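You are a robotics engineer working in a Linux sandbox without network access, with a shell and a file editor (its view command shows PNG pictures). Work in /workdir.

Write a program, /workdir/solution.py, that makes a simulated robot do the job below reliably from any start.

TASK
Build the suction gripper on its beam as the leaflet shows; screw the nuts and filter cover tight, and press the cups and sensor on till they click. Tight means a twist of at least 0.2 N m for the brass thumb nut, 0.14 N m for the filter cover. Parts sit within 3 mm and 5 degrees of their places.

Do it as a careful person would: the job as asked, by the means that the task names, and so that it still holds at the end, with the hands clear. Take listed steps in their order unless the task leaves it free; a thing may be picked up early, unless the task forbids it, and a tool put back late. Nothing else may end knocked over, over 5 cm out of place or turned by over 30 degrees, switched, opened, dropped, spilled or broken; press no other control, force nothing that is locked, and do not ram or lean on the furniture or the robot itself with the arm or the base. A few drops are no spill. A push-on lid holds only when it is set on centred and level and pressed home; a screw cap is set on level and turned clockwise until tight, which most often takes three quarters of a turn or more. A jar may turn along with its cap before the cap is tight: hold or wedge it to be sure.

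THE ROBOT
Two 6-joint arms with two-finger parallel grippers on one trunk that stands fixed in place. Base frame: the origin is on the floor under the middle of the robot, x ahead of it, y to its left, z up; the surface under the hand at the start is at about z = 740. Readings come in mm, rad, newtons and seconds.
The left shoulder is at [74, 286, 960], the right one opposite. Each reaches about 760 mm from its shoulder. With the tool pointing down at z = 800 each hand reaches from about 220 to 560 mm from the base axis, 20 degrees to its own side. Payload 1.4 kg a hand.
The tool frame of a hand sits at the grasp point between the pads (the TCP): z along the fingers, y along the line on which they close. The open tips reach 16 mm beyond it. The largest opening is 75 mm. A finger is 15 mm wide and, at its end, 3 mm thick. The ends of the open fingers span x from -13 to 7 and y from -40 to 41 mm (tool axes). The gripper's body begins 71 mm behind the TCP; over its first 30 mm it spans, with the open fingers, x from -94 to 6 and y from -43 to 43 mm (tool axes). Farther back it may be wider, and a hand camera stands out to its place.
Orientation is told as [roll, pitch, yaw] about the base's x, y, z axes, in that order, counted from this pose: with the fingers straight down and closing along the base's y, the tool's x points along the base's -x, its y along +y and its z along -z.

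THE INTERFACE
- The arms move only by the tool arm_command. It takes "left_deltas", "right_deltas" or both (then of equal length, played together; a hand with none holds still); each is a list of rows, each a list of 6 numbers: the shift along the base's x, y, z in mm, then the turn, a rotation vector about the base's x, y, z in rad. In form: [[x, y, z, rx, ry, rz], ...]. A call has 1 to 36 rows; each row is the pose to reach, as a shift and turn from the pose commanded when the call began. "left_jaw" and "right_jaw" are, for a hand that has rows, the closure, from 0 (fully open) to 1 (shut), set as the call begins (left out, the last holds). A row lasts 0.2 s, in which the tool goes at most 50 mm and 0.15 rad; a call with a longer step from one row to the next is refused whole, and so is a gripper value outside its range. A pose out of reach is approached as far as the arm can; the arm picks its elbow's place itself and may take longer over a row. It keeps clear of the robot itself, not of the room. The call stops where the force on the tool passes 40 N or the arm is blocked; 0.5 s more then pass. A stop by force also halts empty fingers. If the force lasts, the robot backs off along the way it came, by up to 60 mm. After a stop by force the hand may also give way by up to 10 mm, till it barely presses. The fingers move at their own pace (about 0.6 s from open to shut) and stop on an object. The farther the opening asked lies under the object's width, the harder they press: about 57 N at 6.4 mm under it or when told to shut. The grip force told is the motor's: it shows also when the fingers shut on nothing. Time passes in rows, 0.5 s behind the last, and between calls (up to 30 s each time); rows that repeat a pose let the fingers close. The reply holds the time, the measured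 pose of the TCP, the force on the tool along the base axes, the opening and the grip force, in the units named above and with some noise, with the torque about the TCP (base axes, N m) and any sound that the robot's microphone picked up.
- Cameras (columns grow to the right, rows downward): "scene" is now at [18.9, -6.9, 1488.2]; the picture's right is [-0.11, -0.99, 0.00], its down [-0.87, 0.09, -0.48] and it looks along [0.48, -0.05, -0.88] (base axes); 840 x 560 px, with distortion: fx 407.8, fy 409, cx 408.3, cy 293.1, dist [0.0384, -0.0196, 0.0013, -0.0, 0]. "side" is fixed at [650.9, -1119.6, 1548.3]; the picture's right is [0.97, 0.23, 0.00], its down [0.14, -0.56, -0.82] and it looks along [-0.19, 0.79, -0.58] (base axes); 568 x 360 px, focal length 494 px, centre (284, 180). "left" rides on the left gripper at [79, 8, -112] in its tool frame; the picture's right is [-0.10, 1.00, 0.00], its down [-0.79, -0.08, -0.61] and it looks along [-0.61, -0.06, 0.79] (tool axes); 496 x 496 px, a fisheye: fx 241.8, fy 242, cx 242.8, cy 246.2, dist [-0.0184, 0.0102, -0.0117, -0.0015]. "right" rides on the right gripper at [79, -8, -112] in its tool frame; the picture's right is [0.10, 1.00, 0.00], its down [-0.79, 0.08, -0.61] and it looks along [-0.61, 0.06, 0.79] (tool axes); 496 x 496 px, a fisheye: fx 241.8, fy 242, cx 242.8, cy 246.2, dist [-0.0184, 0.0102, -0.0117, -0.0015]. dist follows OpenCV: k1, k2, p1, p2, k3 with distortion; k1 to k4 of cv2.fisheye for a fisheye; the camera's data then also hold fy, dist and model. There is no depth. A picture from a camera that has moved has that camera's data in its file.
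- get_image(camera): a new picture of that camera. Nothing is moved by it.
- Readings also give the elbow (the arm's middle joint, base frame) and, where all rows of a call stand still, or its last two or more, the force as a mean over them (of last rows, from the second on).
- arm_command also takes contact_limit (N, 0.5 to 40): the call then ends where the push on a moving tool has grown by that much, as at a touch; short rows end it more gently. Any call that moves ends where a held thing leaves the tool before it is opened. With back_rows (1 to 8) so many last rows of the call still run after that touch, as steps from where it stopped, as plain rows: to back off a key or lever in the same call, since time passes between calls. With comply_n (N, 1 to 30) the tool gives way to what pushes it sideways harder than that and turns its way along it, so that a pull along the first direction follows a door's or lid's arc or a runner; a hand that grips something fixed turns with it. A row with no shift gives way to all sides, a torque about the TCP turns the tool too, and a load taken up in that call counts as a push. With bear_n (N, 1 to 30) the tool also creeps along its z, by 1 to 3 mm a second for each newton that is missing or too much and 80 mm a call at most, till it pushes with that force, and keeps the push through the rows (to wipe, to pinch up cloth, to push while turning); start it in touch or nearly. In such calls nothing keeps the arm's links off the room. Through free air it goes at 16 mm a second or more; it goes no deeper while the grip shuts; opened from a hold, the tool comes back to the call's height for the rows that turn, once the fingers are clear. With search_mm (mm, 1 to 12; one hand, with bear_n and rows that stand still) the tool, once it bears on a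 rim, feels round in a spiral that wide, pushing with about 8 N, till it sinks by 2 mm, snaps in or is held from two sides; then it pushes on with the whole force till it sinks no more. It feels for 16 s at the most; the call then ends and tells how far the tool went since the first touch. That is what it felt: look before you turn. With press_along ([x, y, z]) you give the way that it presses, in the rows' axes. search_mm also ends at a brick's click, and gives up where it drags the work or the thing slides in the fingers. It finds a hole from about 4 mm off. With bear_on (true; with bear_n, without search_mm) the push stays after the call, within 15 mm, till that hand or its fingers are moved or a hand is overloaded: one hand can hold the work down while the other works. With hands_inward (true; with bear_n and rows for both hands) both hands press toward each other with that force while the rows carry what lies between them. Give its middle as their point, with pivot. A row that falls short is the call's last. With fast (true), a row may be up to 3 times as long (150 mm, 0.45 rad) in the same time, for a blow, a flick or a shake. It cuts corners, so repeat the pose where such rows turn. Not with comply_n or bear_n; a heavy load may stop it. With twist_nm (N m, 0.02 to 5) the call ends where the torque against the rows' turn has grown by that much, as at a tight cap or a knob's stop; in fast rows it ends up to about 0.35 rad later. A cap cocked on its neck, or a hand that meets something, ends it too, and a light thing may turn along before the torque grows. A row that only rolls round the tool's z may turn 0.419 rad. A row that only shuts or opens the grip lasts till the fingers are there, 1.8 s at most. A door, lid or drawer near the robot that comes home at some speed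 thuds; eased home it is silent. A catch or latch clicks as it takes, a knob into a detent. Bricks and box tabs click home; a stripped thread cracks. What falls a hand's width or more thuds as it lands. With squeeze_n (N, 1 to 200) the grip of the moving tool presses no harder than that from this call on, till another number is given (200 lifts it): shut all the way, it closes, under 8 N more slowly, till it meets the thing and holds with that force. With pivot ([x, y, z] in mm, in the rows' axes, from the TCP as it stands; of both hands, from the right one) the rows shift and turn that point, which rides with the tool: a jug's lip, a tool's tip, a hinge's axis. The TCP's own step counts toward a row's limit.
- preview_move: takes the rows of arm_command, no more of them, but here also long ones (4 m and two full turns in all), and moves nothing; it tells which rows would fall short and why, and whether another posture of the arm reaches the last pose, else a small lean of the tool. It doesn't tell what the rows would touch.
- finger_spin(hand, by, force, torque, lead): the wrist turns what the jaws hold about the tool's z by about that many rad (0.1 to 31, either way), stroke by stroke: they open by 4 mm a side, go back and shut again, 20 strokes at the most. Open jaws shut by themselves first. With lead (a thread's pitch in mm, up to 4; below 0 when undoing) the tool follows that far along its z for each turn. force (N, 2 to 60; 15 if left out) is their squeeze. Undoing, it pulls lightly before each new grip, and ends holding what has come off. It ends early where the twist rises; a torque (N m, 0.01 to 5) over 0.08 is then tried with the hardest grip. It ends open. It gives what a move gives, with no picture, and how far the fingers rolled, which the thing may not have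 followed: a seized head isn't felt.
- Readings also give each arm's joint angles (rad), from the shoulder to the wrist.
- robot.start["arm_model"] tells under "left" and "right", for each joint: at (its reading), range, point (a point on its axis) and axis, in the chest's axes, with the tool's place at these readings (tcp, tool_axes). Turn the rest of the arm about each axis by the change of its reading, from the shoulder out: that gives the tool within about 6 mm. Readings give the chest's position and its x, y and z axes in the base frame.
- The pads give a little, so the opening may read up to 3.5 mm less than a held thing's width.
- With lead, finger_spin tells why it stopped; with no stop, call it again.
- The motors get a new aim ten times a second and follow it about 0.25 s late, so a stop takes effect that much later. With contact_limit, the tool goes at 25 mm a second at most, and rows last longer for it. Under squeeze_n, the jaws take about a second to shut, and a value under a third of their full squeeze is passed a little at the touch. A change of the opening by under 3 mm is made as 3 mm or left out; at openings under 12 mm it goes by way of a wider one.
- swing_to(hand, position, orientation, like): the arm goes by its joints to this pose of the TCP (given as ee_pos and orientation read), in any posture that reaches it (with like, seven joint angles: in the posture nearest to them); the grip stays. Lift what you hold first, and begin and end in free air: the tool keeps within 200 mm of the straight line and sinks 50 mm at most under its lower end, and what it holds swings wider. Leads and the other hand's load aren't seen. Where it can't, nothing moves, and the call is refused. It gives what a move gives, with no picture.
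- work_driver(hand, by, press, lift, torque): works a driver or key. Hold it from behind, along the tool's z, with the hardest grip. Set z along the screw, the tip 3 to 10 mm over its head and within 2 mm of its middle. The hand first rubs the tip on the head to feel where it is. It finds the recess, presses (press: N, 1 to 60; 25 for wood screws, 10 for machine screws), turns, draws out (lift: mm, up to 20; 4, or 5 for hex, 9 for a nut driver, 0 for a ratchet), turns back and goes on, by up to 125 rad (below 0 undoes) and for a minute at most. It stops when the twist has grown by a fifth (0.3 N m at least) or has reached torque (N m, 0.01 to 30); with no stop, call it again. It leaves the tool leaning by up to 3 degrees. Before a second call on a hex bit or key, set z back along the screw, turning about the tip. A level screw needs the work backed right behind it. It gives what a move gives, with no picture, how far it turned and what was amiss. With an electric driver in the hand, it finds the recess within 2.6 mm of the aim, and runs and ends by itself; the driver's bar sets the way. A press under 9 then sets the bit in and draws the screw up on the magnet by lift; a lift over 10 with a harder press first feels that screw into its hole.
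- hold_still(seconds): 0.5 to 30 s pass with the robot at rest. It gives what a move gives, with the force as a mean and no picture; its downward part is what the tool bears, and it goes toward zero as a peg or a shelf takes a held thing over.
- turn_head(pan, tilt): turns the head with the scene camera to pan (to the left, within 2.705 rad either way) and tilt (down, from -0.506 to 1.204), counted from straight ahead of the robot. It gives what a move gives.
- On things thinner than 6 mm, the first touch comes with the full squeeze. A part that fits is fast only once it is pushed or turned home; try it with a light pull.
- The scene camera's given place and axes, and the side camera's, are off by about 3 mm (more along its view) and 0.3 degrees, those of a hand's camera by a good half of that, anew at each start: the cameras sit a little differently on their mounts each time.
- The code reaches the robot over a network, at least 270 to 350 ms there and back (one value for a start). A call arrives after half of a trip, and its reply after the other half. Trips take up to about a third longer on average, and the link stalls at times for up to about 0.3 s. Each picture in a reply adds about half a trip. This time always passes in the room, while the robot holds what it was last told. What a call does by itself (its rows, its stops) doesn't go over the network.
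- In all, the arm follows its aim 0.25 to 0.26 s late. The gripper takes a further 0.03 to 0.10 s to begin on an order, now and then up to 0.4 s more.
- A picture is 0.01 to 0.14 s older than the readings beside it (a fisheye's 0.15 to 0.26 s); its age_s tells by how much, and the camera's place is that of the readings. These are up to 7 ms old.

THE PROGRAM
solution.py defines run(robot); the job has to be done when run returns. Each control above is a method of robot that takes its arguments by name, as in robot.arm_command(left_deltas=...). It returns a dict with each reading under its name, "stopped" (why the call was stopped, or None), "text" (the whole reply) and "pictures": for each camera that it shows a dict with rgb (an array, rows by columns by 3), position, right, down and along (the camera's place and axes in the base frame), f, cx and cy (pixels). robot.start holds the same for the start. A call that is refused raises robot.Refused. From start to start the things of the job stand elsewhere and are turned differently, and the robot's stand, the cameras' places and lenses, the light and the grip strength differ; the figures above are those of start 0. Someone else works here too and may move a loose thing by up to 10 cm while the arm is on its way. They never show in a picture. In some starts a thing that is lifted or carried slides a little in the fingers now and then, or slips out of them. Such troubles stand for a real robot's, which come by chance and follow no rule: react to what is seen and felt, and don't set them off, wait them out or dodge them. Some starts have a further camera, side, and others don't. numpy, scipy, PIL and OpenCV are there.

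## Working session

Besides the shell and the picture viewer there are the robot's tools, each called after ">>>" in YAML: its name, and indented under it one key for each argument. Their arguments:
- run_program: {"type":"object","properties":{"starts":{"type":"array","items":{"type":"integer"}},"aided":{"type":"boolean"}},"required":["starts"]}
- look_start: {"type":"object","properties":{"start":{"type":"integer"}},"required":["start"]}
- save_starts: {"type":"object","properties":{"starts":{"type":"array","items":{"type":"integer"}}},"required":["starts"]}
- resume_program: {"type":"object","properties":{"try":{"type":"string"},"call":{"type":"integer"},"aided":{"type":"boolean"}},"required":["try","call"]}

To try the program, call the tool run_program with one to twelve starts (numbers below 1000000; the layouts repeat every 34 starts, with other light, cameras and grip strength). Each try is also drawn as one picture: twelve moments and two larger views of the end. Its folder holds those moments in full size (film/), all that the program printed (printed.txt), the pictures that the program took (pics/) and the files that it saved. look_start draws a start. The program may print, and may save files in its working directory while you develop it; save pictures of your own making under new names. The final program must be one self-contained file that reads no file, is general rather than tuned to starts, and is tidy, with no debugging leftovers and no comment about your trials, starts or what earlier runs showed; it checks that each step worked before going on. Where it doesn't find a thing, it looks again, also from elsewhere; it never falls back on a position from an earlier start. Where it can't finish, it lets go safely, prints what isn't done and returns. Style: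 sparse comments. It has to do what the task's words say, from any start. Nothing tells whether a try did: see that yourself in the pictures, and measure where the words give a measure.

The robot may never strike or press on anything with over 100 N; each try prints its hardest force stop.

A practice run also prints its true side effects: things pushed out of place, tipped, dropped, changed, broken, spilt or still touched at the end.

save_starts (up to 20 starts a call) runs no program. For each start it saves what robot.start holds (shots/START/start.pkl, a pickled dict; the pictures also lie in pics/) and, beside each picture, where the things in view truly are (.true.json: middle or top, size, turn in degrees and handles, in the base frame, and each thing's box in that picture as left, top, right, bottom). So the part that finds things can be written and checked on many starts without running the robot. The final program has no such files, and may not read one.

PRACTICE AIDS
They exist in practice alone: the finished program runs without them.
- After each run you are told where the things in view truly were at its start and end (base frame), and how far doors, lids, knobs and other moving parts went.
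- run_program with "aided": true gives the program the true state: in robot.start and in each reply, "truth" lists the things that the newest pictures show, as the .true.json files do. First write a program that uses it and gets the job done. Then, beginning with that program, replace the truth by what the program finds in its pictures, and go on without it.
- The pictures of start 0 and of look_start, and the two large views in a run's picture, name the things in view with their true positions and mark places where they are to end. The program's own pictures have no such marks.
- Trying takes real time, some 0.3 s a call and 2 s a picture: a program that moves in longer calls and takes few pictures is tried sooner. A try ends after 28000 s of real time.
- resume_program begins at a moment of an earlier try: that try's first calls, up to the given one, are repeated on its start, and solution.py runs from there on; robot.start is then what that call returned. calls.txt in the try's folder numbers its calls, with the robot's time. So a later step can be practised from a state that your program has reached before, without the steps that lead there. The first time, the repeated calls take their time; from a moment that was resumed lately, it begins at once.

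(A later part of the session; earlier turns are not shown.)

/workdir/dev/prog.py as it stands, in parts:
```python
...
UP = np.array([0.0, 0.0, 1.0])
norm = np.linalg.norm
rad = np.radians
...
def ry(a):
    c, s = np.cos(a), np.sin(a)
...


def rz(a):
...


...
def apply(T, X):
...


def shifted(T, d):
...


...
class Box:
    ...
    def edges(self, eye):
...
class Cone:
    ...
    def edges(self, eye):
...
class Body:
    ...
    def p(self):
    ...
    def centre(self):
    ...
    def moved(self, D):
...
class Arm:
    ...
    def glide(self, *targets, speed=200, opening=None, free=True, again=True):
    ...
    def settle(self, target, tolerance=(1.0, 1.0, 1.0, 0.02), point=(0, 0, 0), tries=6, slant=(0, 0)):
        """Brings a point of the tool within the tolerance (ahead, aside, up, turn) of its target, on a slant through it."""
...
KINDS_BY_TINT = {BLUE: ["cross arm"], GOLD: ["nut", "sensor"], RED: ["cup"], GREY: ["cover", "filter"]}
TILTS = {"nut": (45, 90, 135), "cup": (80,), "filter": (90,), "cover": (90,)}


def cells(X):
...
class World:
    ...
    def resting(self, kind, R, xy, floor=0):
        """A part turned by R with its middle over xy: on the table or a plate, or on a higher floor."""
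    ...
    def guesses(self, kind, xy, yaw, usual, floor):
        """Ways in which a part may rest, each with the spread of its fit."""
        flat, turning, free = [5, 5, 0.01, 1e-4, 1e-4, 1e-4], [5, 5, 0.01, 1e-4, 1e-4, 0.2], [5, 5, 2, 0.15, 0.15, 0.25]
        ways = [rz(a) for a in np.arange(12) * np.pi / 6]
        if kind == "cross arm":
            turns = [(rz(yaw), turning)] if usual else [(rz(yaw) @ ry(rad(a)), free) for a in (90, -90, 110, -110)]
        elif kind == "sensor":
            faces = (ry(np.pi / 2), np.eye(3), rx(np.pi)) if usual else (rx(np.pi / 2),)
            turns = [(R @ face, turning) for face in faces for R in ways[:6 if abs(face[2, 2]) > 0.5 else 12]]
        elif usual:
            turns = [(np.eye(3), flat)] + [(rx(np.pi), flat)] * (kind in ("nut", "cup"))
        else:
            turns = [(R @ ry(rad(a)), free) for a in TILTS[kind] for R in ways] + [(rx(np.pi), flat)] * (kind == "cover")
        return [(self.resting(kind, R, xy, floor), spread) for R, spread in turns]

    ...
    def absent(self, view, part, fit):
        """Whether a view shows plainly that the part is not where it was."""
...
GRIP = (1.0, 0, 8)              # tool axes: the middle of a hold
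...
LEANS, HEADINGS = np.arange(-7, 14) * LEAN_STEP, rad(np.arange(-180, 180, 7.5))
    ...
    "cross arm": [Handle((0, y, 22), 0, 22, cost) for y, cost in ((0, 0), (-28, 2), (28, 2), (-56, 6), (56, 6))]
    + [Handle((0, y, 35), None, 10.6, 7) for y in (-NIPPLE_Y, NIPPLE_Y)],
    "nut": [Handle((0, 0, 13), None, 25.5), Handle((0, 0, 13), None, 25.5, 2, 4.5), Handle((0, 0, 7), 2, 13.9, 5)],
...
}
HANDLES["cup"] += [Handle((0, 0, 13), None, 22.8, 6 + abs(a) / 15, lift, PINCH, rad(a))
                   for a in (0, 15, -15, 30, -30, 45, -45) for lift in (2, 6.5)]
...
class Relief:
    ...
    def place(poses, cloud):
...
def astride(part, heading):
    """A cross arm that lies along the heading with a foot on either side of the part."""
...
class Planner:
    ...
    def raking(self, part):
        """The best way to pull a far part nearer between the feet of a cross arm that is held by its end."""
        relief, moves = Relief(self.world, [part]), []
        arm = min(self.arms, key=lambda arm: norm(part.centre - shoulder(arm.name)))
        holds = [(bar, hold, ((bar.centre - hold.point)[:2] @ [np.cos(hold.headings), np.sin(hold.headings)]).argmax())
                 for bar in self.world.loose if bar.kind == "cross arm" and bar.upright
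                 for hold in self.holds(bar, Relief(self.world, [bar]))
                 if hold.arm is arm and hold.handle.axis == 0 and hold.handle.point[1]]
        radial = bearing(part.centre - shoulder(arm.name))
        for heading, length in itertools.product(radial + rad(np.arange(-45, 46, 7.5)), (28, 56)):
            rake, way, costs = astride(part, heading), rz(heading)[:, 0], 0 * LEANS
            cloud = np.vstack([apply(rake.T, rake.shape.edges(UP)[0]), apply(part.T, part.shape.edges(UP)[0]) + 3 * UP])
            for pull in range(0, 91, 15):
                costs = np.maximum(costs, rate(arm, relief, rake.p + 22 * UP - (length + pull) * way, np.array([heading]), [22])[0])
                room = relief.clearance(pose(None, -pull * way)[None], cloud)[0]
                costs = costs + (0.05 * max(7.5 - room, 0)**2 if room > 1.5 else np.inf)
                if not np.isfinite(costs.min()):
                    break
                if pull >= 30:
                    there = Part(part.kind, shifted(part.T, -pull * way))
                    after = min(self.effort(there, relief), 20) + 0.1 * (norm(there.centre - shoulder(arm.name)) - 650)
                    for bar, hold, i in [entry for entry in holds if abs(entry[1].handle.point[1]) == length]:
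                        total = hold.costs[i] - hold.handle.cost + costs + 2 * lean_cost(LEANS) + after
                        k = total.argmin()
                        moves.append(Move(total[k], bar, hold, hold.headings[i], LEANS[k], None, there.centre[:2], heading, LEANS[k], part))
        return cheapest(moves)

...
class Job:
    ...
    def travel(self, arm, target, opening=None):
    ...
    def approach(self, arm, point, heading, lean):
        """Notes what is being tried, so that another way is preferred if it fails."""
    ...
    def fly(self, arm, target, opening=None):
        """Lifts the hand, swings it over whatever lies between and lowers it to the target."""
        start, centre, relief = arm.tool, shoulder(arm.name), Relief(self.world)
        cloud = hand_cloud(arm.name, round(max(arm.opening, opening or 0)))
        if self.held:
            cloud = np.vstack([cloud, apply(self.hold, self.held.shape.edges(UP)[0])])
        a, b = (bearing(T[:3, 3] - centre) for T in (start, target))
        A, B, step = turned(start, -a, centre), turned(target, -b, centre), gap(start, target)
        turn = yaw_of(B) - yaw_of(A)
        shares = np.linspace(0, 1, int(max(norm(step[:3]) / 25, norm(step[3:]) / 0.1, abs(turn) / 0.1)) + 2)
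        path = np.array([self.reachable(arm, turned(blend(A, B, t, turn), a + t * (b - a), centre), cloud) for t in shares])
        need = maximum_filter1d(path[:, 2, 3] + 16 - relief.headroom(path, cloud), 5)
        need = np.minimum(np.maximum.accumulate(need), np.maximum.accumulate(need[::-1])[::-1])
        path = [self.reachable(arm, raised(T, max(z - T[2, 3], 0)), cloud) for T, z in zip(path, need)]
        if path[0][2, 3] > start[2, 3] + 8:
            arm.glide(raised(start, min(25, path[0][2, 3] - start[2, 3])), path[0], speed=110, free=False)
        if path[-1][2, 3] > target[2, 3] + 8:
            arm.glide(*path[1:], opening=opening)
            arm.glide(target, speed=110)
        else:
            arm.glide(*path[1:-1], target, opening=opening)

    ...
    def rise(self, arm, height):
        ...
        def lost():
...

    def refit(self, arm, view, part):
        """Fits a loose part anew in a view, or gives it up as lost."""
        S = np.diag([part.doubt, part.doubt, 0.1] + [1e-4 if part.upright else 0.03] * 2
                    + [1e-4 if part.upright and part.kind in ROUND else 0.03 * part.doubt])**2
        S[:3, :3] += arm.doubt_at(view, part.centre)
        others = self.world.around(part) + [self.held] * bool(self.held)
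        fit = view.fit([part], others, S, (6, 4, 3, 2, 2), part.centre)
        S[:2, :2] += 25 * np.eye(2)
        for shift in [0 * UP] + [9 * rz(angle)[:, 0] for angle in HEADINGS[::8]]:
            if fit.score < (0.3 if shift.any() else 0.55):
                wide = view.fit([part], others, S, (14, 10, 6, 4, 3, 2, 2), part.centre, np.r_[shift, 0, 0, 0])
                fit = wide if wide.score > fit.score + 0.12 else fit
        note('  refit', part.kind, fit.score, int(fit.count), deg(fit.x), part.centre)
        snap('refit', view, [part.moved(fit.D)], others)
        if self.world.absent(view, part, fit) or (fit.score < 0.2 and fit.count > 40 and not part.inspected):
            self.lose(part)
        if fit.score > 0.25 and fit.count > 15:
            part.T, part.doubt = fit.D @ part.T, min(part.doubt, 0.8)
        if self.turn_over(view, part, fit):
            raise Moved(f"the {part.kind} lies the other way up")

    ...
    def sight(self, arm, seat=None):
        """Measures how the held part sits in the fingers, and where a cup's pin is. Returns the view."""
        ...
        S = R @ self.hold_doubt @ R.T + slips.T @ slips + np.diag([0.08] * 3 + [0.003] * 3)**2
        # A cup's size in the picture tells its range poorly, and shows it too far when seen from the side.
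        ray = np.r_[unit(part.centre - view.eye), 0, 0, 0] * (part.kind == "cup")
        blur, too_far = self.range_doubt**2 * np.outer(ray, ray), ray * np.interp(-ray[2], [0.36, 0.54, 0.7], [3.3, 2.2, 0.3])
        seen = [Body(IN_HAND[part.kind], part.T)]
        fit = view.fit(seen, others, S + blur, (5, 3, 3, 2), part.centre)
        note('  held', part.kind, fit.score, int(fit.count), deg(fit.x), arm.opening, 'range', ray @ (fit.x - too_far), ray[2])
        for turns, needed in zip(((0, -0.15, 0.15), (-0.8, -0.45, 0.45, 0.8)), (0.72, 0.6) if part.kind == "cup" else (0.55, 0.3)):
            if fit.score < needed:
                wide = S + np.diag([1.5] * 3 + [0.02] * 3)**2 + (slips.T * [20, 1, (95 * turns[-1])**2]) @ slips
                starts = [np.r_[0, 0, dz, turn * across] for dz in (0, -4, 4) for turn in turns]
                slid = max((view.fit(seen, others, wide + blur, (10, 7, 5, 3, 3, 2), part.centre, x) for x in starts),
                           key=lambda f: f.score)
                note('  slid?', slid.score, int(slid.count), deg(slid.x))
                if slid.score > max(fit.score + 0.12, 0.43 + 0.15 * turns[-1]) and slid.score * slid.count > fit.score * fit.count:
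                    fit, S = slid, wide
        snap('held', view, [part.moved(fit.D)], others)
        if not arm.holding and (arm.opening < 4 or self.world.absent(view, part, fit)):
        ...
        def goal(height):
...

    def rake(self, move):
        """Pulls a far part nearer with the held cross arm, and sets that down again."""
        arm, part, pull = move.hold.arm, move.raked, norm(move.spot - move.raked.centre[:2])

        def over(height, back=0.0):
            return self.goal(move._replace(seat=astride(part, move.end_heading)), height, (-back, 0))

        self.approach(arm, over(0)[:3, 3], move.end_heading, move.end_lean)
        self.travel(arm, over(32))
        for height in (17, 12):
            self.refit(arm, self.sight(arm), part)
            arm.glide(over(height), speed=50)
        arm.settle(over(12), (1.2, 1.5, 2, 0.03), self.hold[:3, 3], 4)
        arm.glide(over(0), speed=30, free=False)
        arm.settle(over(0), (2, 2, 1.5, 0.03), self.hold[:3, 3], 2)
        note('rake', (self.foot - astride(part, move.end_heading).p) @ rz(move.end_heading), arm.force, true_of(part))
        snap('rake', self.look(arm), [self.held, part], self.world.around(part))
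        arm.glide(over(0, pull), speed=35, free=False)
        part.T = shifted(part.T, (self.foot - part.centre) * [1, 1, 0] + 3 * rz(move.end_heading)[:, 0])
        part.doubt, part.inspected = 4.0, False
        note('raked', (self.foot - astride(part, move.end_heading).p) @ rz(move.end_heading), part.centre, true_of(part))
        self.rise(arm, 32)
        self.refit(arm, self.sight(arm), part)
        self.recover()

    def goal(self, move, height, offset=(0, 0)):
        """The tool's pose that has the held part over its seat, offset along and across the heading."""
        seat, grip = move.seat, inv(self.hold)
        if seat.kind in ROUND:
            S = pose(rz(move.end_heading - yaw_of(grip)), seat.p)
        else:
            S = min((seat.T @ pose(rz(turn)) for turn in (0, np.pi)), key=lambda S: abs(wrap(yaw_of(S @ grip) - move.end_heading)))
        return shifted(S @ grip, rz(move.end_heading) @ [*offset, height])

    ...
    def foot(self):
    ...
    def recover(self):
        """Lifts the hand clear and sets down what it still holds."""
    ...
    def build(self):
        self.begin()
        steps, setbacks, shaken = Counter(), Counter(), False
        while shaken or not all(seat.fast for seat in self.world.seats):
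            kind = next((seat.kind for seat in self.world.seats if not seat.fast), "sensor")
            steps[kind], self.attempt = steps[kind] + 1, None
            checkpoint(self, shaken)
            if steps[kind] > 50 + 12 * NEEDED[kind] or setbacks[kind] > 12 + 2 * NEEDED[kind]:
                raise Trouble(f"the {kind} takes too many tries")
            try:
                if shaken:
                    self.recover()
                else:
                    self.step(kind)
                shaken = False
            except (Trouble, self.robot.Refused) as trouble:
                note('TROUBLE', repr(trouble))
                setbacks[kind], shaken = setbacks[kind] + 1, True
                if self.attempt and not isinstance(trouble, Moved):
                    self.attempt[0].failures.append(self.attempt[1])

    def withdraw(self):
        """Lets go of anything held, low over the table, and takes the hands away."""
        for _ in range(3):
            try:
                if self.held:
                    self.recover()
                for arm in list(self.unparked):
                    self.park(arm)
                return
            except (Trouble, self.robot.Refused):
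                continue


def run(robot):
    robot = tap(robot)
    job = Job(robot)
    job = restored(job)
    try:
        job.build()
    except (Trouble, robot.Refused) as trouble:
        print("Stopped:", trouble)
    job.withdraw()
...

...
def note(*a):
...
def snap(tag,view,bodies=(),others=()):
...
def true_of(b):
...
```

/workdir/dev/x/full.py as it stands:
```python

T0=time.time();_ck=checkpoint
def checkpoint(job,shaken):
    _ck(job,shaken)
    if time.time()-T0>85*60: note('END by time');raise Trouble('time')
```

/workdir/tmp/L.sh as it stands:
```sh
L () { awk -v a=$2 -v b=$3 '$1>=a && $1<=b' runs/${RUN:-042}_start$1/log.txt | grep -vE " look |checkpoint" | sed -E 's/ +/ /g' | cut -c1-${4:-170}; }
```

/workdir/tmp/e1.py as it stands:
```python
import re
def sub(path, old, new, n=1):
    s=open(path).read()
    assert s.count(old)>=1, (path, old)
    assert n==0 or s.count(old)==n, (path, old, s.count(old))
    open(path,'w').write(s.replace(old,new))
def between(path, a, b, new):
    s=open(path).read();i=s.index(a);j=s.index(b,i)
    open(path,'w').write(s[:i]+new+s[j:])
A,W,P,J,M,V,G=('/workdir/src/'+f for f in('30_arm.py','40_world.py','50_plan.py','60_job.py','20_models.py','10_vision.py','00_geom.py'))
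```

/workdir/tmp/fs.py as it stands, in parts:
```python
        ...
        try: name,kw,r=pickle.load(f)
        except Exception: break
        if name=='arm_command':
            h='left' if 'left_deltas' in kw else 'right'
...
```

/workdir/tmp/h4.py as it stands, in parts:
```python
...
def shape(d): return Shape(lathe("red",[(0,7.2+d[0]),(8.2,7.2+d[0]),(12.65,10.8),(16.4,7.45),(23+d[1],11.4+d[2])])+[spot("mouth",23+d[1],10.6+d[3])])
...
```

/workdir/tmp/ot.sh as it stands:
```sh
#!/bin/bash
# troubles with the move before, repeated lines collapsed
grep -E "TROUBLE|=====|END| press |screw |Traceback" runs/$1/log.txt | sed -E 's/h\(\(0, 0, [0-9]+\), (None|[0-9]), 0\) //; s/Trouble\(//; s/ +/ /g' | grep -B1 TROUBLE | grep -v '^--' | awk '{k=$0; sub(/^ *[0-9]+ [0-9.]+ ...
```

```bash
cd /workdir/tmp; cat > e60.py <<'EOF'
from e1 import *
sub(J,'''        for shift in [0 * UP] + [9 * rz(angle)[:, 0] for angle in HEADINGS[::8]]:
            if fit.score < (0.3 if shift.any() else 0.55):
''','''        starts = [(slide * part.T[:3, 1], 0.55) for slide in (SLIDES if part.kind == "cross arm" else [0])]
        for shift, needed in starts + [(9 * rz(angle)[:, 0], 0.3) for angle in HEADINGS[::8]]:
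            if fit.score < needed:
''')
sub(W,'''"cover": (90,)}
''','''"cover": (90,)}
SLIDES = (0, -12, 12, -24, 24, -36, 36)     # a cross arm's picture fits nearly as well when slid along its length
''')
sub(W,'''        if kind == "cross arm":
            turns = [(rz(yaw), turning)] if usual else [(rz(yaw) @ ry(rad(a)), free) for a in (90, -90, 110, -110)]
''','''        if kind == "cross arm" and usual:
            return [(self.resting(kind, rz(yaw), xy + slide * rz(yaw)[:2, 1], floor), turning) for slide in SLIDES]
        if kind == "cross arm":
            turns = [(rz(yaw) @ ry(rad(a)), free) for a in (90, -90, 110, -110)]
''')
sub(P,'None, 10.6, 7)','None, 11.5, 7)')
sub(P,'6 + abs(a) / 15','6 + abs(a) / 4')
sub(P,'for pull in range(0, 91, 15):','for pull in (-5, 15, 30, 45, 60, 75, 90):')
sub(J,'''            cloud = np.vstack([cloud, apply(self.hold, self.held.shape.edges(UP)[0])])
''','''            load = apply(self.hold, self.held.shape.edges(UP)[0])
            cloud = np.vstack([cloud, load - 0.15 * np.outer(norm(load - GRIP, axis=1), start[2, :3])])     # it may droop
''')
between(J,'    def rake(self, move):','    def goal(self','''    def rake(self, move):
        """Pulls a far part nearer with the held cross arm, and sets that down again."""
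        arm, part, way = move.hold.arm, move.raked, rz(move.end_heading)[:, 0]

        def over(height, ahead):
            return self.goal(move._replace(seat=astride(part, move.end_heading)), height, (ahead, 0))

        self.approach(arm, over(0, 0)[:3, 3], move.end_heading, move.end_lean)
        for beyond in (4, 7, 1, 5) if part.kind == "nut" else (1, 4, -2, 2):
            self.travel(arm, over(32, beyond))
            for height in (17, 12):
                self.refit(arm, self.sight(arm), part)
                arm.glide(over(height, beyond), speed=50)
            arm.settle(over(12, beyond), (1.2, 1.5, 2, 0.03), self.hold[:3, 3], 4)
            arm.glide(over(0, beyond), speed=30, free=False)
            arm.settle(over(0, beyond), (2, 2, 1.5, 0.03), self.hold[:3, 3], 1)
            note('rake', beyond, (self.foot - astride(part, move.end_heading).p) @ rz(move.end_heading), arm.force, true_of(part))
            before, landed = part.T, self.foot[2] < astride(part, move.end_heading).p[2] + 2.2
            if landed:
                for ahead in np.linspace(beyond, (move.spot - part.centre[:2]) @ way[:2], 4)[1:]:
                    arm.glide(over(0, ahead), speed=35, free=False)
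                part.T = shifted(part.T, (self.foot - part.centre) * [1, 1, 0] + 3 * way)
                note('raked', self.foot, part.centre, true_of(part))
            part.doubt, part.inspected = 4.0, False
            self.rise(arm, 32)
            if landed and not self.world.absent(*self.fit_loose(arm, self.sight(arm), part)):
                break
            part.T = before
        self.refit(arm, self.sight(arm), part)
        self.recover()

''')
sub(J,'''    def refit(self, arm, view, part):
        """Fits a loose part anew in a view, or gives it up as lost."""
        S =''','''    def fit_loose(self, arm, view, part):
        """The best fit of a loose part at or near its place."""
        S =''')
sub(J,'''        snap('refit', view, [part.moved(fit.D)], others)
''','''        snap('refit', view, [part.moved(fit.D)], others)
        return fit

    def refit(self, arm, view, part):
        """Fits a loose part anew in a view, or gives it up as lost."""
        fit = self.fit_loose(arm, view, part)
''')
sub(J,'''            if landed and not self.world.absent(*self.fit_loose(arm, self.sight(arm), part)):
                break
            part.T = before
        self.refit(arm, self.sight(arm), part)
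''','''            view = self.sight(arm)
            if landed and not self.world.absent(view, part, self.fit_loose(arm, view, part)):
                break
            part.T = before
        self.refit(arm, view, part)
''')
sub(J,'''            if fit.score < needed:
                wide = S + np.diag([1.5] * 3''','''            if fit.score < (needed if fit.count > 80 or part.kind != "cross arm" else 0.2):
                wide = S + np.diag([1.5] * 3''')
EOF
python3 e60.py; cd ..; python3 build.py; python3 dev/lint.py dev/prog.py | tail -30; cat tmp/p4.py; grep -h -B3 "closed" runs/047_start18/log.txt | tail -30; export RUN=047; bash tmp/ot.sh 047_start23 200
```

```text
unused globals ['guarded', 'my_start', 'overlay']
unused methods []
stored, never read []
unknown attrs ['MARGINS', 'OFFSETS', 'STEP', '__dict__']
long lines 14 lines 2767
from ck import *
import glob
def simulate(w,arms,show):
    n=0;t0=time.time()
    for kind in NEEDED:
        while any(not s.filled for s in w.seats if s.kind==kind):
            t=time.time();P=Planner(w,arms);m=P.next_move(kind);n+=1
            if m.part is None or n>60: print('STUCK',kind,[p.centre.round() for p in w.loose if p.kind==kind]);return
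            extra='';line=describe(m)
            if m.raked:
                extra=f'RAKE {m.raked.kind} {m.raked.centre[:2].round()} -> {m.spot.round()}';m.raked.T=shifted(m.raked.T,np.r_[m.spot-m.raked.centre[:2],0])
            elif m.seat:
                m.seat.filled=True;w.loose.remove(m.part)
                try:
                    if kind in('nut','cover'): a,l,h0,h1=Planner(w,arms).sweep(m.seat,HANDLES[kind][0].width+13);extra=f'sweep {a.name} {np.degrees([l,h0,h1]).round()}'
                    if kind in('cup','sensor'): a,h,l=Planner(w,arms).stance(m.seat.p+UP*22,m.seat);extra=f'press {a.name} {np.degrees([h,l]).round()}'
                except Trouble as e: extra='TROUBLE '+str(e)
            else:
                D=grasp_pose(np.r_[m.spot,750],m.end_heading,m.end_lean)@inv(grasp_pose(m.hold.point,m.heading,m.lean));T=D@m.part.T
                R=T[:3,:3]
                if R[2,2]>.9: R=rz(yaw_of(T))
                else: ax=np.cross(R[:,2],UP);R=expm(-unit(ax)*np.arcsin(R[2,2]))@R
                new=w.resting(m.part.kind,R,apply(T,m.part.shape.centre)[:2]);w.loose[w.loose.index(m.part)]=new
            if m.cost>show or 'TROUBLE' in extra or m.raked or m.hold.handle.reach!=GRIP: print(line,extra,f'{time.time()-t:.1f}s')
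    print('moves',n,'time',round(time.time()-t0))
if __name__=='__main__':
  for run in sys.argv[2:]:
    f=min(glob.glob(f'/workdir/runs/{run}/ck/*.pkl'),key=lambda f:int(f.split('/')[-1][:-4]))
    j=load(f[len('/workdir/runs/'):]);w=j.world;w.seats=seats_on(w.beam);print('=====',run,w.beam.p[:2].round(),{k:w.missing(k) for k in NEEDED if w.missing(k)})
    simulate(w,j.arms,float(sys.argv[1]))
--
 190  420.8 look left 0.6 [-0.77  0.15 -0.42  0.12  0.25  0.04]
 190  420.8   refit cross arm 0.63 178 [-0.43 -1.87  0.52 -0.    0.   -0.3 ] [441.23 302.64 763.76]
 192  425.0 at grasp [0.36 0.76 0.66 0.11 0.18 0.15]
 193  427.1 closed 21.2 52.6 [([437.0, 295.0, 764.0], 0, 59.0, [740.0, 787.0])]
--
 274  590.1   refit cross arm 0.31 207 [ 0.17  0.17  0.65 -0.    0.    0.8 ] [789.01 373.28 761.26]
 274  590.1    absent? cross arm [789.01 373.28 761.26] 0.31 207.56 0.62
 281  603.4 at grasp [-0.31  1.37 -1.77  0.14 -0.25  0.42]
 282  605.4 closed 0.0 39.7 []
--
 290  621.9    absent? cross arm [789.08 373.59 761.38] 0.24 176.58 0.69
 290  621.9    absent? nut [690.75 351.03 747.  ] 0.22 99.85 1.0
 297  634.6 at grasp [ 0.84  0.43  2.47 -0.41 -0.42 -0.39]
 298  636.7 closed 0.0 40.0 []
--
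 306  652.2   refit cross arm 0.3 210 [ 0.2   0.41  1.06  0.    0.   -0.32] [788.73 373.36 760.38]
 306  652.2    absent? cross arm [788.73 373.36 760.38] 0.3 210.29 0.61
 313  663.9 at grasp [ 0.96 -0.57 -1.48 -0.16 -0.1  -0.29]
 314  666.0 closed 0.0 40.2 []
--
 321  678.2    absent? cross arm [789.12 373.74 761.13] 0.32 206.9 0.62
 321  678.2    absent? nut [690.75 351.03 747.  ] 0.21 104.0 0.94
 326  687.1 at grasp [ 0.35 -0.05  0.34 -0.21 -0.16 -0.15]
 327  689.2 closed 0.0 40.0 []
--
 334  703.1 look left 0.0 [0. 0. 0. 0. 0. 0.]
 334  703.1   refit cross arm 0.55 197 [-0.46 20.77  1.44 -0.    0.    0.42] [788.62 374.93 761.01]
 339  712.5 at grasp [ 0.37  0.56 -0.39 -0.38 -0.12 -0.38]
 340  714.5 closed 0.0 40.2 [([793.0, 402.0, 763.0], 0, 178.0, [740.0, 787.0])]
 37 96.0 ===== 11.9 cross arm at [545. 399.] tilt 0 left h((0, -56.15, 35), None, 0) o27 pick(7,20) -> [388. 90.] (-60,20)
 56 137.1 TROUBLE Moved('the cross arm is not where it was')
 64 158.3 ===== RAKE nut [782. 276.] 7.9 cross arm at [406. 324.] tilt 0 left h((0, 56, 22), 0, 0) o38 pick(41,50) -> [692. 279.] (-2,50)
 88 204.2 TROUBLE Moved('the nut is not where it was')
 105 236.5 ===== 5.1 nut at [655. 127.] tilt 0 left o42 pick(-15,35) -> [365. 32.] (-45,35)
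 116 261.0 TROUBLE 'the hand does not get to the nut')
 118 265.5 ===== 9.1 nut at [656. 129.] tilt 0 left o42 pick(-15,35) -> [365. 32.] (-45,35)
 129 285.5 TROUBLE 'the hand does not get to the nut')
```

```bash
cd /workdir; export RUN=047; . tmp/L.sh; L 23 105 135 220; cd tmp; timeout 500 python3 p4.py 12 047_start2 047_start23 047_start18 2>&1 | grep -v "^ " | tail -30
```

```text
 105 236.5 blob ['nut', 'sensor'] 0 [781.54 278.61] 0.89 0.59 ('nut', array([785., 279., 747.]), 0)
 105 236.5 ===== 5.1 nut at [655. 127.] tilt 0 left h((0, 0, 13), None, 0) o42 pick(-15,35) -> [365. 32.] (-45,35)
 107 244.0 refit nut 0.67 104 [ 0.92 1.77 0.23 -0. -0. -0. ] [655.47 126.75 747. ]
 109 247.7 refit nut 0.0 0 [0. 0. 0. 0. 0. 0.] [656.38 128.52 747.23]
 109 247.7 flipped? 0.0 0
 116 261.0 TROUBLE Trouble('the hand does not get to the nut')
 118 265.5 ===== 9.1 nut at [656. 129.] tilt 0 left h((0, 0, 13), None, 0) o42 pick(-15,35) -> [365. 32.] (-45,35)
 120 269.4 refit nut 0.59 105 [-0.58 -2.51 0.26 0. -0. -0. ] [656.38 128.52 747.23]
 122 273.0 refit nut 0.71 32 [-0. -0. -0.02 0. 0. 0. ] [655.8 126.01 747.49]
 129 285.5 TROUBLE Trouble('the hand does not get to the nut')
 131 290.1 ===== 11.0 nut at [656. 126.] tilt 0 left h((0, 0, 13), None, 0) o42 pick(15,40) -> [365. 32.] (-45,40)
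 133 295.2 refit nut 0.71 94 [ 0.36 -1.49 0.17 0. -0. -0. ] [655.8 126. 747.46]
 135 299.2 refit nut 0.0 0 [0. 0. 0. 0. 0. 0.] [656.16 124.51 747.63]
 135 299.2 flipped? 0.0 0
===== 047_start2 [597. -28.] {}
RAKE nut [758. 214.]   4.8 cross arm at [444.  47.] tilt 0 left h((0, 56, 22), 0, 0) o38 pick(-87,45) -> [669. 225.] (-7,45) RAKE nut [758. 214.] -> [669. 225.] 1.2s
moves 26 time 25
===== 047_start23 [588. -19.] {}
RAKE nut [782. 276.]   8.0 cross arm at [406. 324.] tilt 0 left h((0, 56, 22), 0, 0) o38 pick(41,50) -> [692. 279.] (-2,50) RAKE nut [782. 276.] -> [692. 279.] 1.3s
moves 26 time 21
===== 047_start18 [597.  34.] {}
moves 23 time 16
```

```bash
cd /workdir; sed -n 1,400p runs/047_start23/log.txt | awk '$1>=105 && $1<=145' | cut -c1-200; python3 tmp/c1.py 047_start23 109 117 left 2>&1 | cut -c1-220
```

```text
 105  236.5 look left 0.0 [0. 0. 0. 0. 0. 0.]
 105  236.5   blob ['nut', 'sensor'] 0 [781.54 278.61] 0.89 0.59 ('nut', array([785., 279., 747.]), 0)
 105  236.5 =====   5.1 nut       at [655. 127.] tilt 0 left h((0, 0, 13), None, 0) o42 pick(-15,35) -> [365.  32.] (-45,35)
 107  244.0 look left 0.74 [-1.35 -0.8  -0.84  0.09  0.02 -0.42]
 107  244.0   refit nut 0.67 104 [ 0.92  1.77  0.23 -0.   -0.   -0.  ] [655.47 126.75 747.  ]
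 109  247.7 look left 0.77 [ 1.09 -0.26 -0.22 -0.31  0.02  0.32]
 109  247.7   refit nut 0.0 0 [0. 0. 0. 0. 0. 0.] [656.38 128.52 747.23]
 109  247.7   flipped? 0.0 0
 116  261.0 TROUBLE Trouble('the hand does not get to the nut')
 118  265.5 checkpoint cpu 27
 118  265.5 =====   9.1 nut       at [656. 129.] tilt 0 left h((0, 0, 13), None, 0) o42 pick(-15,35) -> [365.  32.] (-45,35)
 120  269.4 look left 0.83 [-0.24 -1.51 -0.49  0.09 -0.06 -0.23]
 120  269.4   refit nut 0.59 105 [-0.58 -2.51  0.26  0.   -0.   -0.  ] [656.38 128.52 747.23]
 122  273.0 look left 0.82 [ 0.36 -0.68  0.15 -0.03 -0.07  0.11]
 122  273.0   refit nut 0.71 32 [-0.   -0.   -0.02  0.    0.    0.  ] [655.8  126.01 747.49]
 129  285.5 TROUBLE Trouble('the hand does not get to the nut')
 131  290.1 checkpoint cpu 28
 131  290.1 =====  11.0 nut       at [656. 126.] tilt 0 left h((0, 0, 13), None, 0) o42 pick(15,40) -> [365.  32.] (-45,40)
 133  295.2 look left 0.77 [-0.41 -1.97  0.37 -0.16 -0.15 -0.13]
 133  295.2   refit nut 0.71 94 [ 0.36 -1.49  0.17  0.   -0.   -0.  ] [655.8  126.   747.46]
 135  299.2 look left 0.71 [ 0.07 -0.96 -0.88 -0.04  0.06 -0.03]
 135  299.2   refit nut 0.0 0 [0. 0. 0. 0. 0. 0.] [656.16 124.51 747.63]
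 135  299.2   flipped? 0.0 0
 138  305.0 at grasp [ 0.75 -0.59 -0.49  0.11  0.32  0.08]
 139  307.1 closed 23.9 27.4 [([663.0, 121.0, 747.0], 0, 57.0, [740.0, 754.0])]
 143  316.7 look left 0.76 [-1.14  2.55  0.2   0.29 -0.01  0.22]
 143  316.7   held nut 0.71 62 [-0.09  0.24 -0.63  0.79  0.7   0.  ] 23.9 range 0.0 -0.0
110 251.1 10 [ -2.94  -3.7  -13.38   0.01   0.    -0.02] {} pos [666.6 118.7 760.8] F [-3.5  1.8 -0.4] q [0.302, 1.353, 0.602, 0.559, 1.613, 0.0] None
111 253.7 9 [-0.37 -0.13  1.32 -0.    0.    0.  ] {} pos [662.2 118.5 764.2] F [-2.2  2.1 -0.4] q [0.304, 1.335, 0.618, 0.576, 1.614, 0.01] None
112 255.1 3 [ 0.44 -0.43  2.13 -0.01 -0.   -0.  ] {'fast': True} pos [657.4 119.1 758.4] F [-3.7  0.2 -1.1] q [0.304, 1.333, 0.637, 0.574, 1.609, 0.01] None
113 256.6 3 [-4.71  0.58 -6.51  0.    0.02 -0.  ] {'fast': True} pos [664.2 118.2 764.8] F [ 4.6 -1.1  0.1] q [0.304, 1.332, 0.63, 0.555, 1.614, 0.005] None
114 258.1 3 [ 6.06 -0.77  4.7  -0.   -0.03 -0.  ] {'fast': True} pos [658.2 121.1 759.1] F [-2.   0.2 -0.3] q [0.304, 1.333, 0.635, 0.574, 1.623, 0.003] None
115 259.6 3 [-3.87  2.86 -2.48  0.01  0.02  0.  ] {'fast': True} pos [664.3 118.1 763.1] F [-4.5  1.5 -0.6] q [0.304, 1.335, 0.625, 0.555, 1.613, 0.002] None
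116 261.0 3 [ 4.76 -3.2   3.63 -0.01 -0.02 -0.01] {'fast': True} pos [663.4 117.4 764.8] F [-4.7  1.9  0. ] q [0.304, 1.337, 0.613, 0.572, 1.609, 0.003] None
117 262.2 2 [-0.94 -0.42  2.18 -0.    0.01 -0.  ] {} pos [665.5 117.2 768.5] F [ 1.  -0.2  0. ] q [0.302, 1.333, 0.609, 0.569, 1.607, 0.003] None
```

```bash
cd /workdir/tmp; cat ../dev/hook.py; cat > e61.py <<'EOF'
from e1 import *
sub(J,'''            except (Trouble, self.robot.Refused) as trouble:
                note('TROUBLE', repr(trouble))
''','''            except Exception as trouble:
                note('TROUBLE', repr(trouble), '' if isinstance(trouble, Trouble) else 'CRASH ' + traceback.format_exc())
''')
sub(J,'''            except (Trouble, self.robot.Refused):
                continue''','''            except Exception:
                continue''')
sub(J,'''    except (Trouble, robot.Refused) as trouble:
        print("Stopped:", trouble)''','''    except Exception as trouble:
        note('STOP', traceback.format_exc())
        print("Stopped:", trouble)''')
EOF
python3 e61.py
```

```text
# ======== development hook
import pickle,sys,time
np.set_printoptions(precision=2,suppress=True,linewidth=200)
LOG=open('log.txt','a',buffering=1) if os.path.basename(os.getcwd())[:3].isdigit() else sys.stdout
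class Tap:
    def __init__(s,robot,n=0):
        s.r=robot;s.start=robot.start;s.Refused=robot.Refused;s.n=n;s.t=0;s.truth=robot.start.get('truth');s.f=open('calls.pkl','wb')
        pickle.dump(('start',{},dict(robot.start)),s.f)
    def __getattr__(s,name):
        if name.startswith('__'): raise AttributeError(name)
        def call(**kw):
            r=getattr(s.r,name)(**kw);s.n+=1;s.t=r.get('t',s.t);s.truth=r.get('truth',s.truth)
            pickle.dump((name,kw,dict(r)),s.f);s.f.flush()
            extra=[f'{k}={v}' for k,v in r.items() if v is not None and not k.startswith(('left_','right_','chest','head')) and 'joints allow' not in k and k not in('t','text','pictures','truth','stops so far')]
            if extra and name!='get_image': note('   !',*extra)
            return r
        return call
    def __reduce__(s): return (int,())
TAP=[None]
def note(*a):
    t=TAP[0];print(f'{t.n:4d} {t.t:6.1f}' if t else '',*[np.round(x,2) if isinstance(x,(float,np.ndarray)) else x for x in a],file=LOG)
def overlay(view,bodies,others=(),k=2):
    im=cv2.resize((255*np.clip(view.image[:,:,::-1]/255.,0,1)**.9).astype(np.uint8),None,fx=k,fy=k,interpolation=cv2.INTER_CUBIC)
    for b in bodies:
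        P,G,g,w=view.outline([b],[o for o in list(bodies)+list(others) if o is not b])
        if not len(P): continue
        uv,n=view.lens.across(inv(view.C),P,G);d,q=match(view.image,uv,n,g,2.5)
        for u,a,c in zip(uv,d,q): cv2.circle(im,tuple(np.round(k*(u+.5)-.5).astype(int)),1 if k>2 else 0,(0,255,0) if c>0 and abs(a)<.7 else (0,255,255) if c>0 else (0,0,255),-1)
    return im[::-1,::-1].copy() if view.lens.fisheye else im
def snap(tag,view,bodies=(),others=()):
    os.makedirs('v',exist_ok=True);im=view.image;view.image=np.clip(im,0,400).astype(np.float16)
    pickle.dump((view,[b.T for b in bodies],[b.shape for b in bodies],[Body(b.shape,b.T) for b in others]),open(f'v/{TAP[0].n:04d}_{tag.replace(" ","_")}.pkl','wb'));view.image=im
def deg(x): return np.r_[x[:3],np.degrees(x[3:])]
def guarded(robot):
    import traceback
    try: run(robot)
    except Exception as e:
        traceback.print_exc(file=LOG);print('EXC',repr(e)[:200])
NAMES={'blue cross arm':'cross arm','white filter element':'filter','brass thumb nut':'nut','red suction cup':'cup'}
RESUME=None
def tap(robot):
    TAP[0]=Tap(robot);return TAP[0]
def restored(job):
    if not RESUME: return job
    j,n=pickle.load(open('/workdir/runs/'+RESUME,'rb'));j.robot=job.robot;job.robot.n=n;j.begin=lambda:None
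    for a in j.arms: a.robot=job.robot
    for p in j.world.loose+j.world.seats: p.shape=SHAPES[p.kind]
    upgrade_job(j)
    return j
def checkpoint(job,shaken):
    if shaken: return
    job.__dict__.pop('begin',None);os.makedirs('ck',exist_ok=True)
    pickle.dump((job,TAP[0].n),open(f'ck/{TAP[0].n}.pkl','wb'));note('checkpoint','cpu',round(time.process_time()))
def true_of(b):
    T=[t for t in TAP[0].truth or [] if norm(np.array(t['centre'][:2])-b.centre[:2])<15 and NAMES.get(t['name'])==b.kind]
    return [(t['centre'],t['tilt'],t['yaw'],t['foot_top_z']) for t in T]
def describe(m):
    return ('RAKE %s %s '%(m.raked.kind,m.raked.centre[:2].round()) if m.raked else '')+f"{m.cost:5.1f} {m.part.kind:9s} at {m.part.centre[:2].round()} tilt {np.degrees(tilt_of(m.part.T)):.0f} {m.hold.arm.name} h{m.hold.handle.point,m.hold.handle.axis,m.hold.handle.lift}{' PINCH %.0f'%np.degrees(m.hold.handle.roll) if m.hold.handle.reach!=GRIP else ''} o{m.hold.opening:.0f} pick({np.degrees(wrap(m.heading)):.0f},{np.degrees(m.lean):.0f}) -> {'SEAT '+str(m.seat.p[:2].round()) if m.seat else m.spot.round()} ({np.degrees(wrap(m.end_heading)):.0f},{np.degrees(m.end_lean):.0f})"
def upgrade_job(j):
    j.__dict__.setdefault('attempt',None);j.world.__dict__.setdefault('blobs',[]);j.world.__dict__.setdefault('vacated',[])
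    for a in j.arms: a.__dict__.setdefault('failures',[])
    for p in j.world.loose+j.world.seats: p.__dict__.setdefault('inspected',False);p.__dict__.setdefault('score',1.0)
def my_start():
    b=os.path.basename(os.getcwd());return int(b.split('start')[1].split('_')[0]) if 'start' in b else int(os.environ.get('START',0))
```

```bash
cd /workdir; sed -i 's/^import pickle,sys,time$/import pickle,sys,time,traceback/' dev/hook.py; python3 build.py dev/x/full.py; python3 dev/lint.py dev/prog.py; head -30 src/00_geom.py
```

```text
unused globals ['guarded', 'my_start', 'overlay']
unused methods []
stored, never read []
unknown attrs ['MARGINS', 'OFFSETS', 'STEP', '__dict__']
long lines 14 lines 2773
"""Assembles the suction gripper: cross arms, thumb nuts, cups, filter, cover and sensor.

Lengths are in mm, angles in rad, poses are 4x4 matrices in the base frame.
"""
import os

os.environ.setdefault("OMP_NUM_THREADS", "1")
os.environ.setdefault("OPENBLAS_NUM_THREADS", "1")

import copy
import functools
import itertools
from collections import Counter, namedtuple

import cv2
import numpy as np
from scipy.ndimage import gaussian_filter, maximum_filter1d
from scipy.optimize import linear_sum_assignment
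from scipy.spatial.transform import Rotation

TABLE, TABLE_SEEN = 740.0, 741.0    # where things rest, and where the surface is seen
PLATFORM = 168, 865                 # front edge and top of the platform that carries the arms
UP = np.array([0.0, 0.0, 1.0])
norm = np.linalg.norm
rad = np.radians


class Trouble(Exception):
    """A step did not work and may be tried again."""
```

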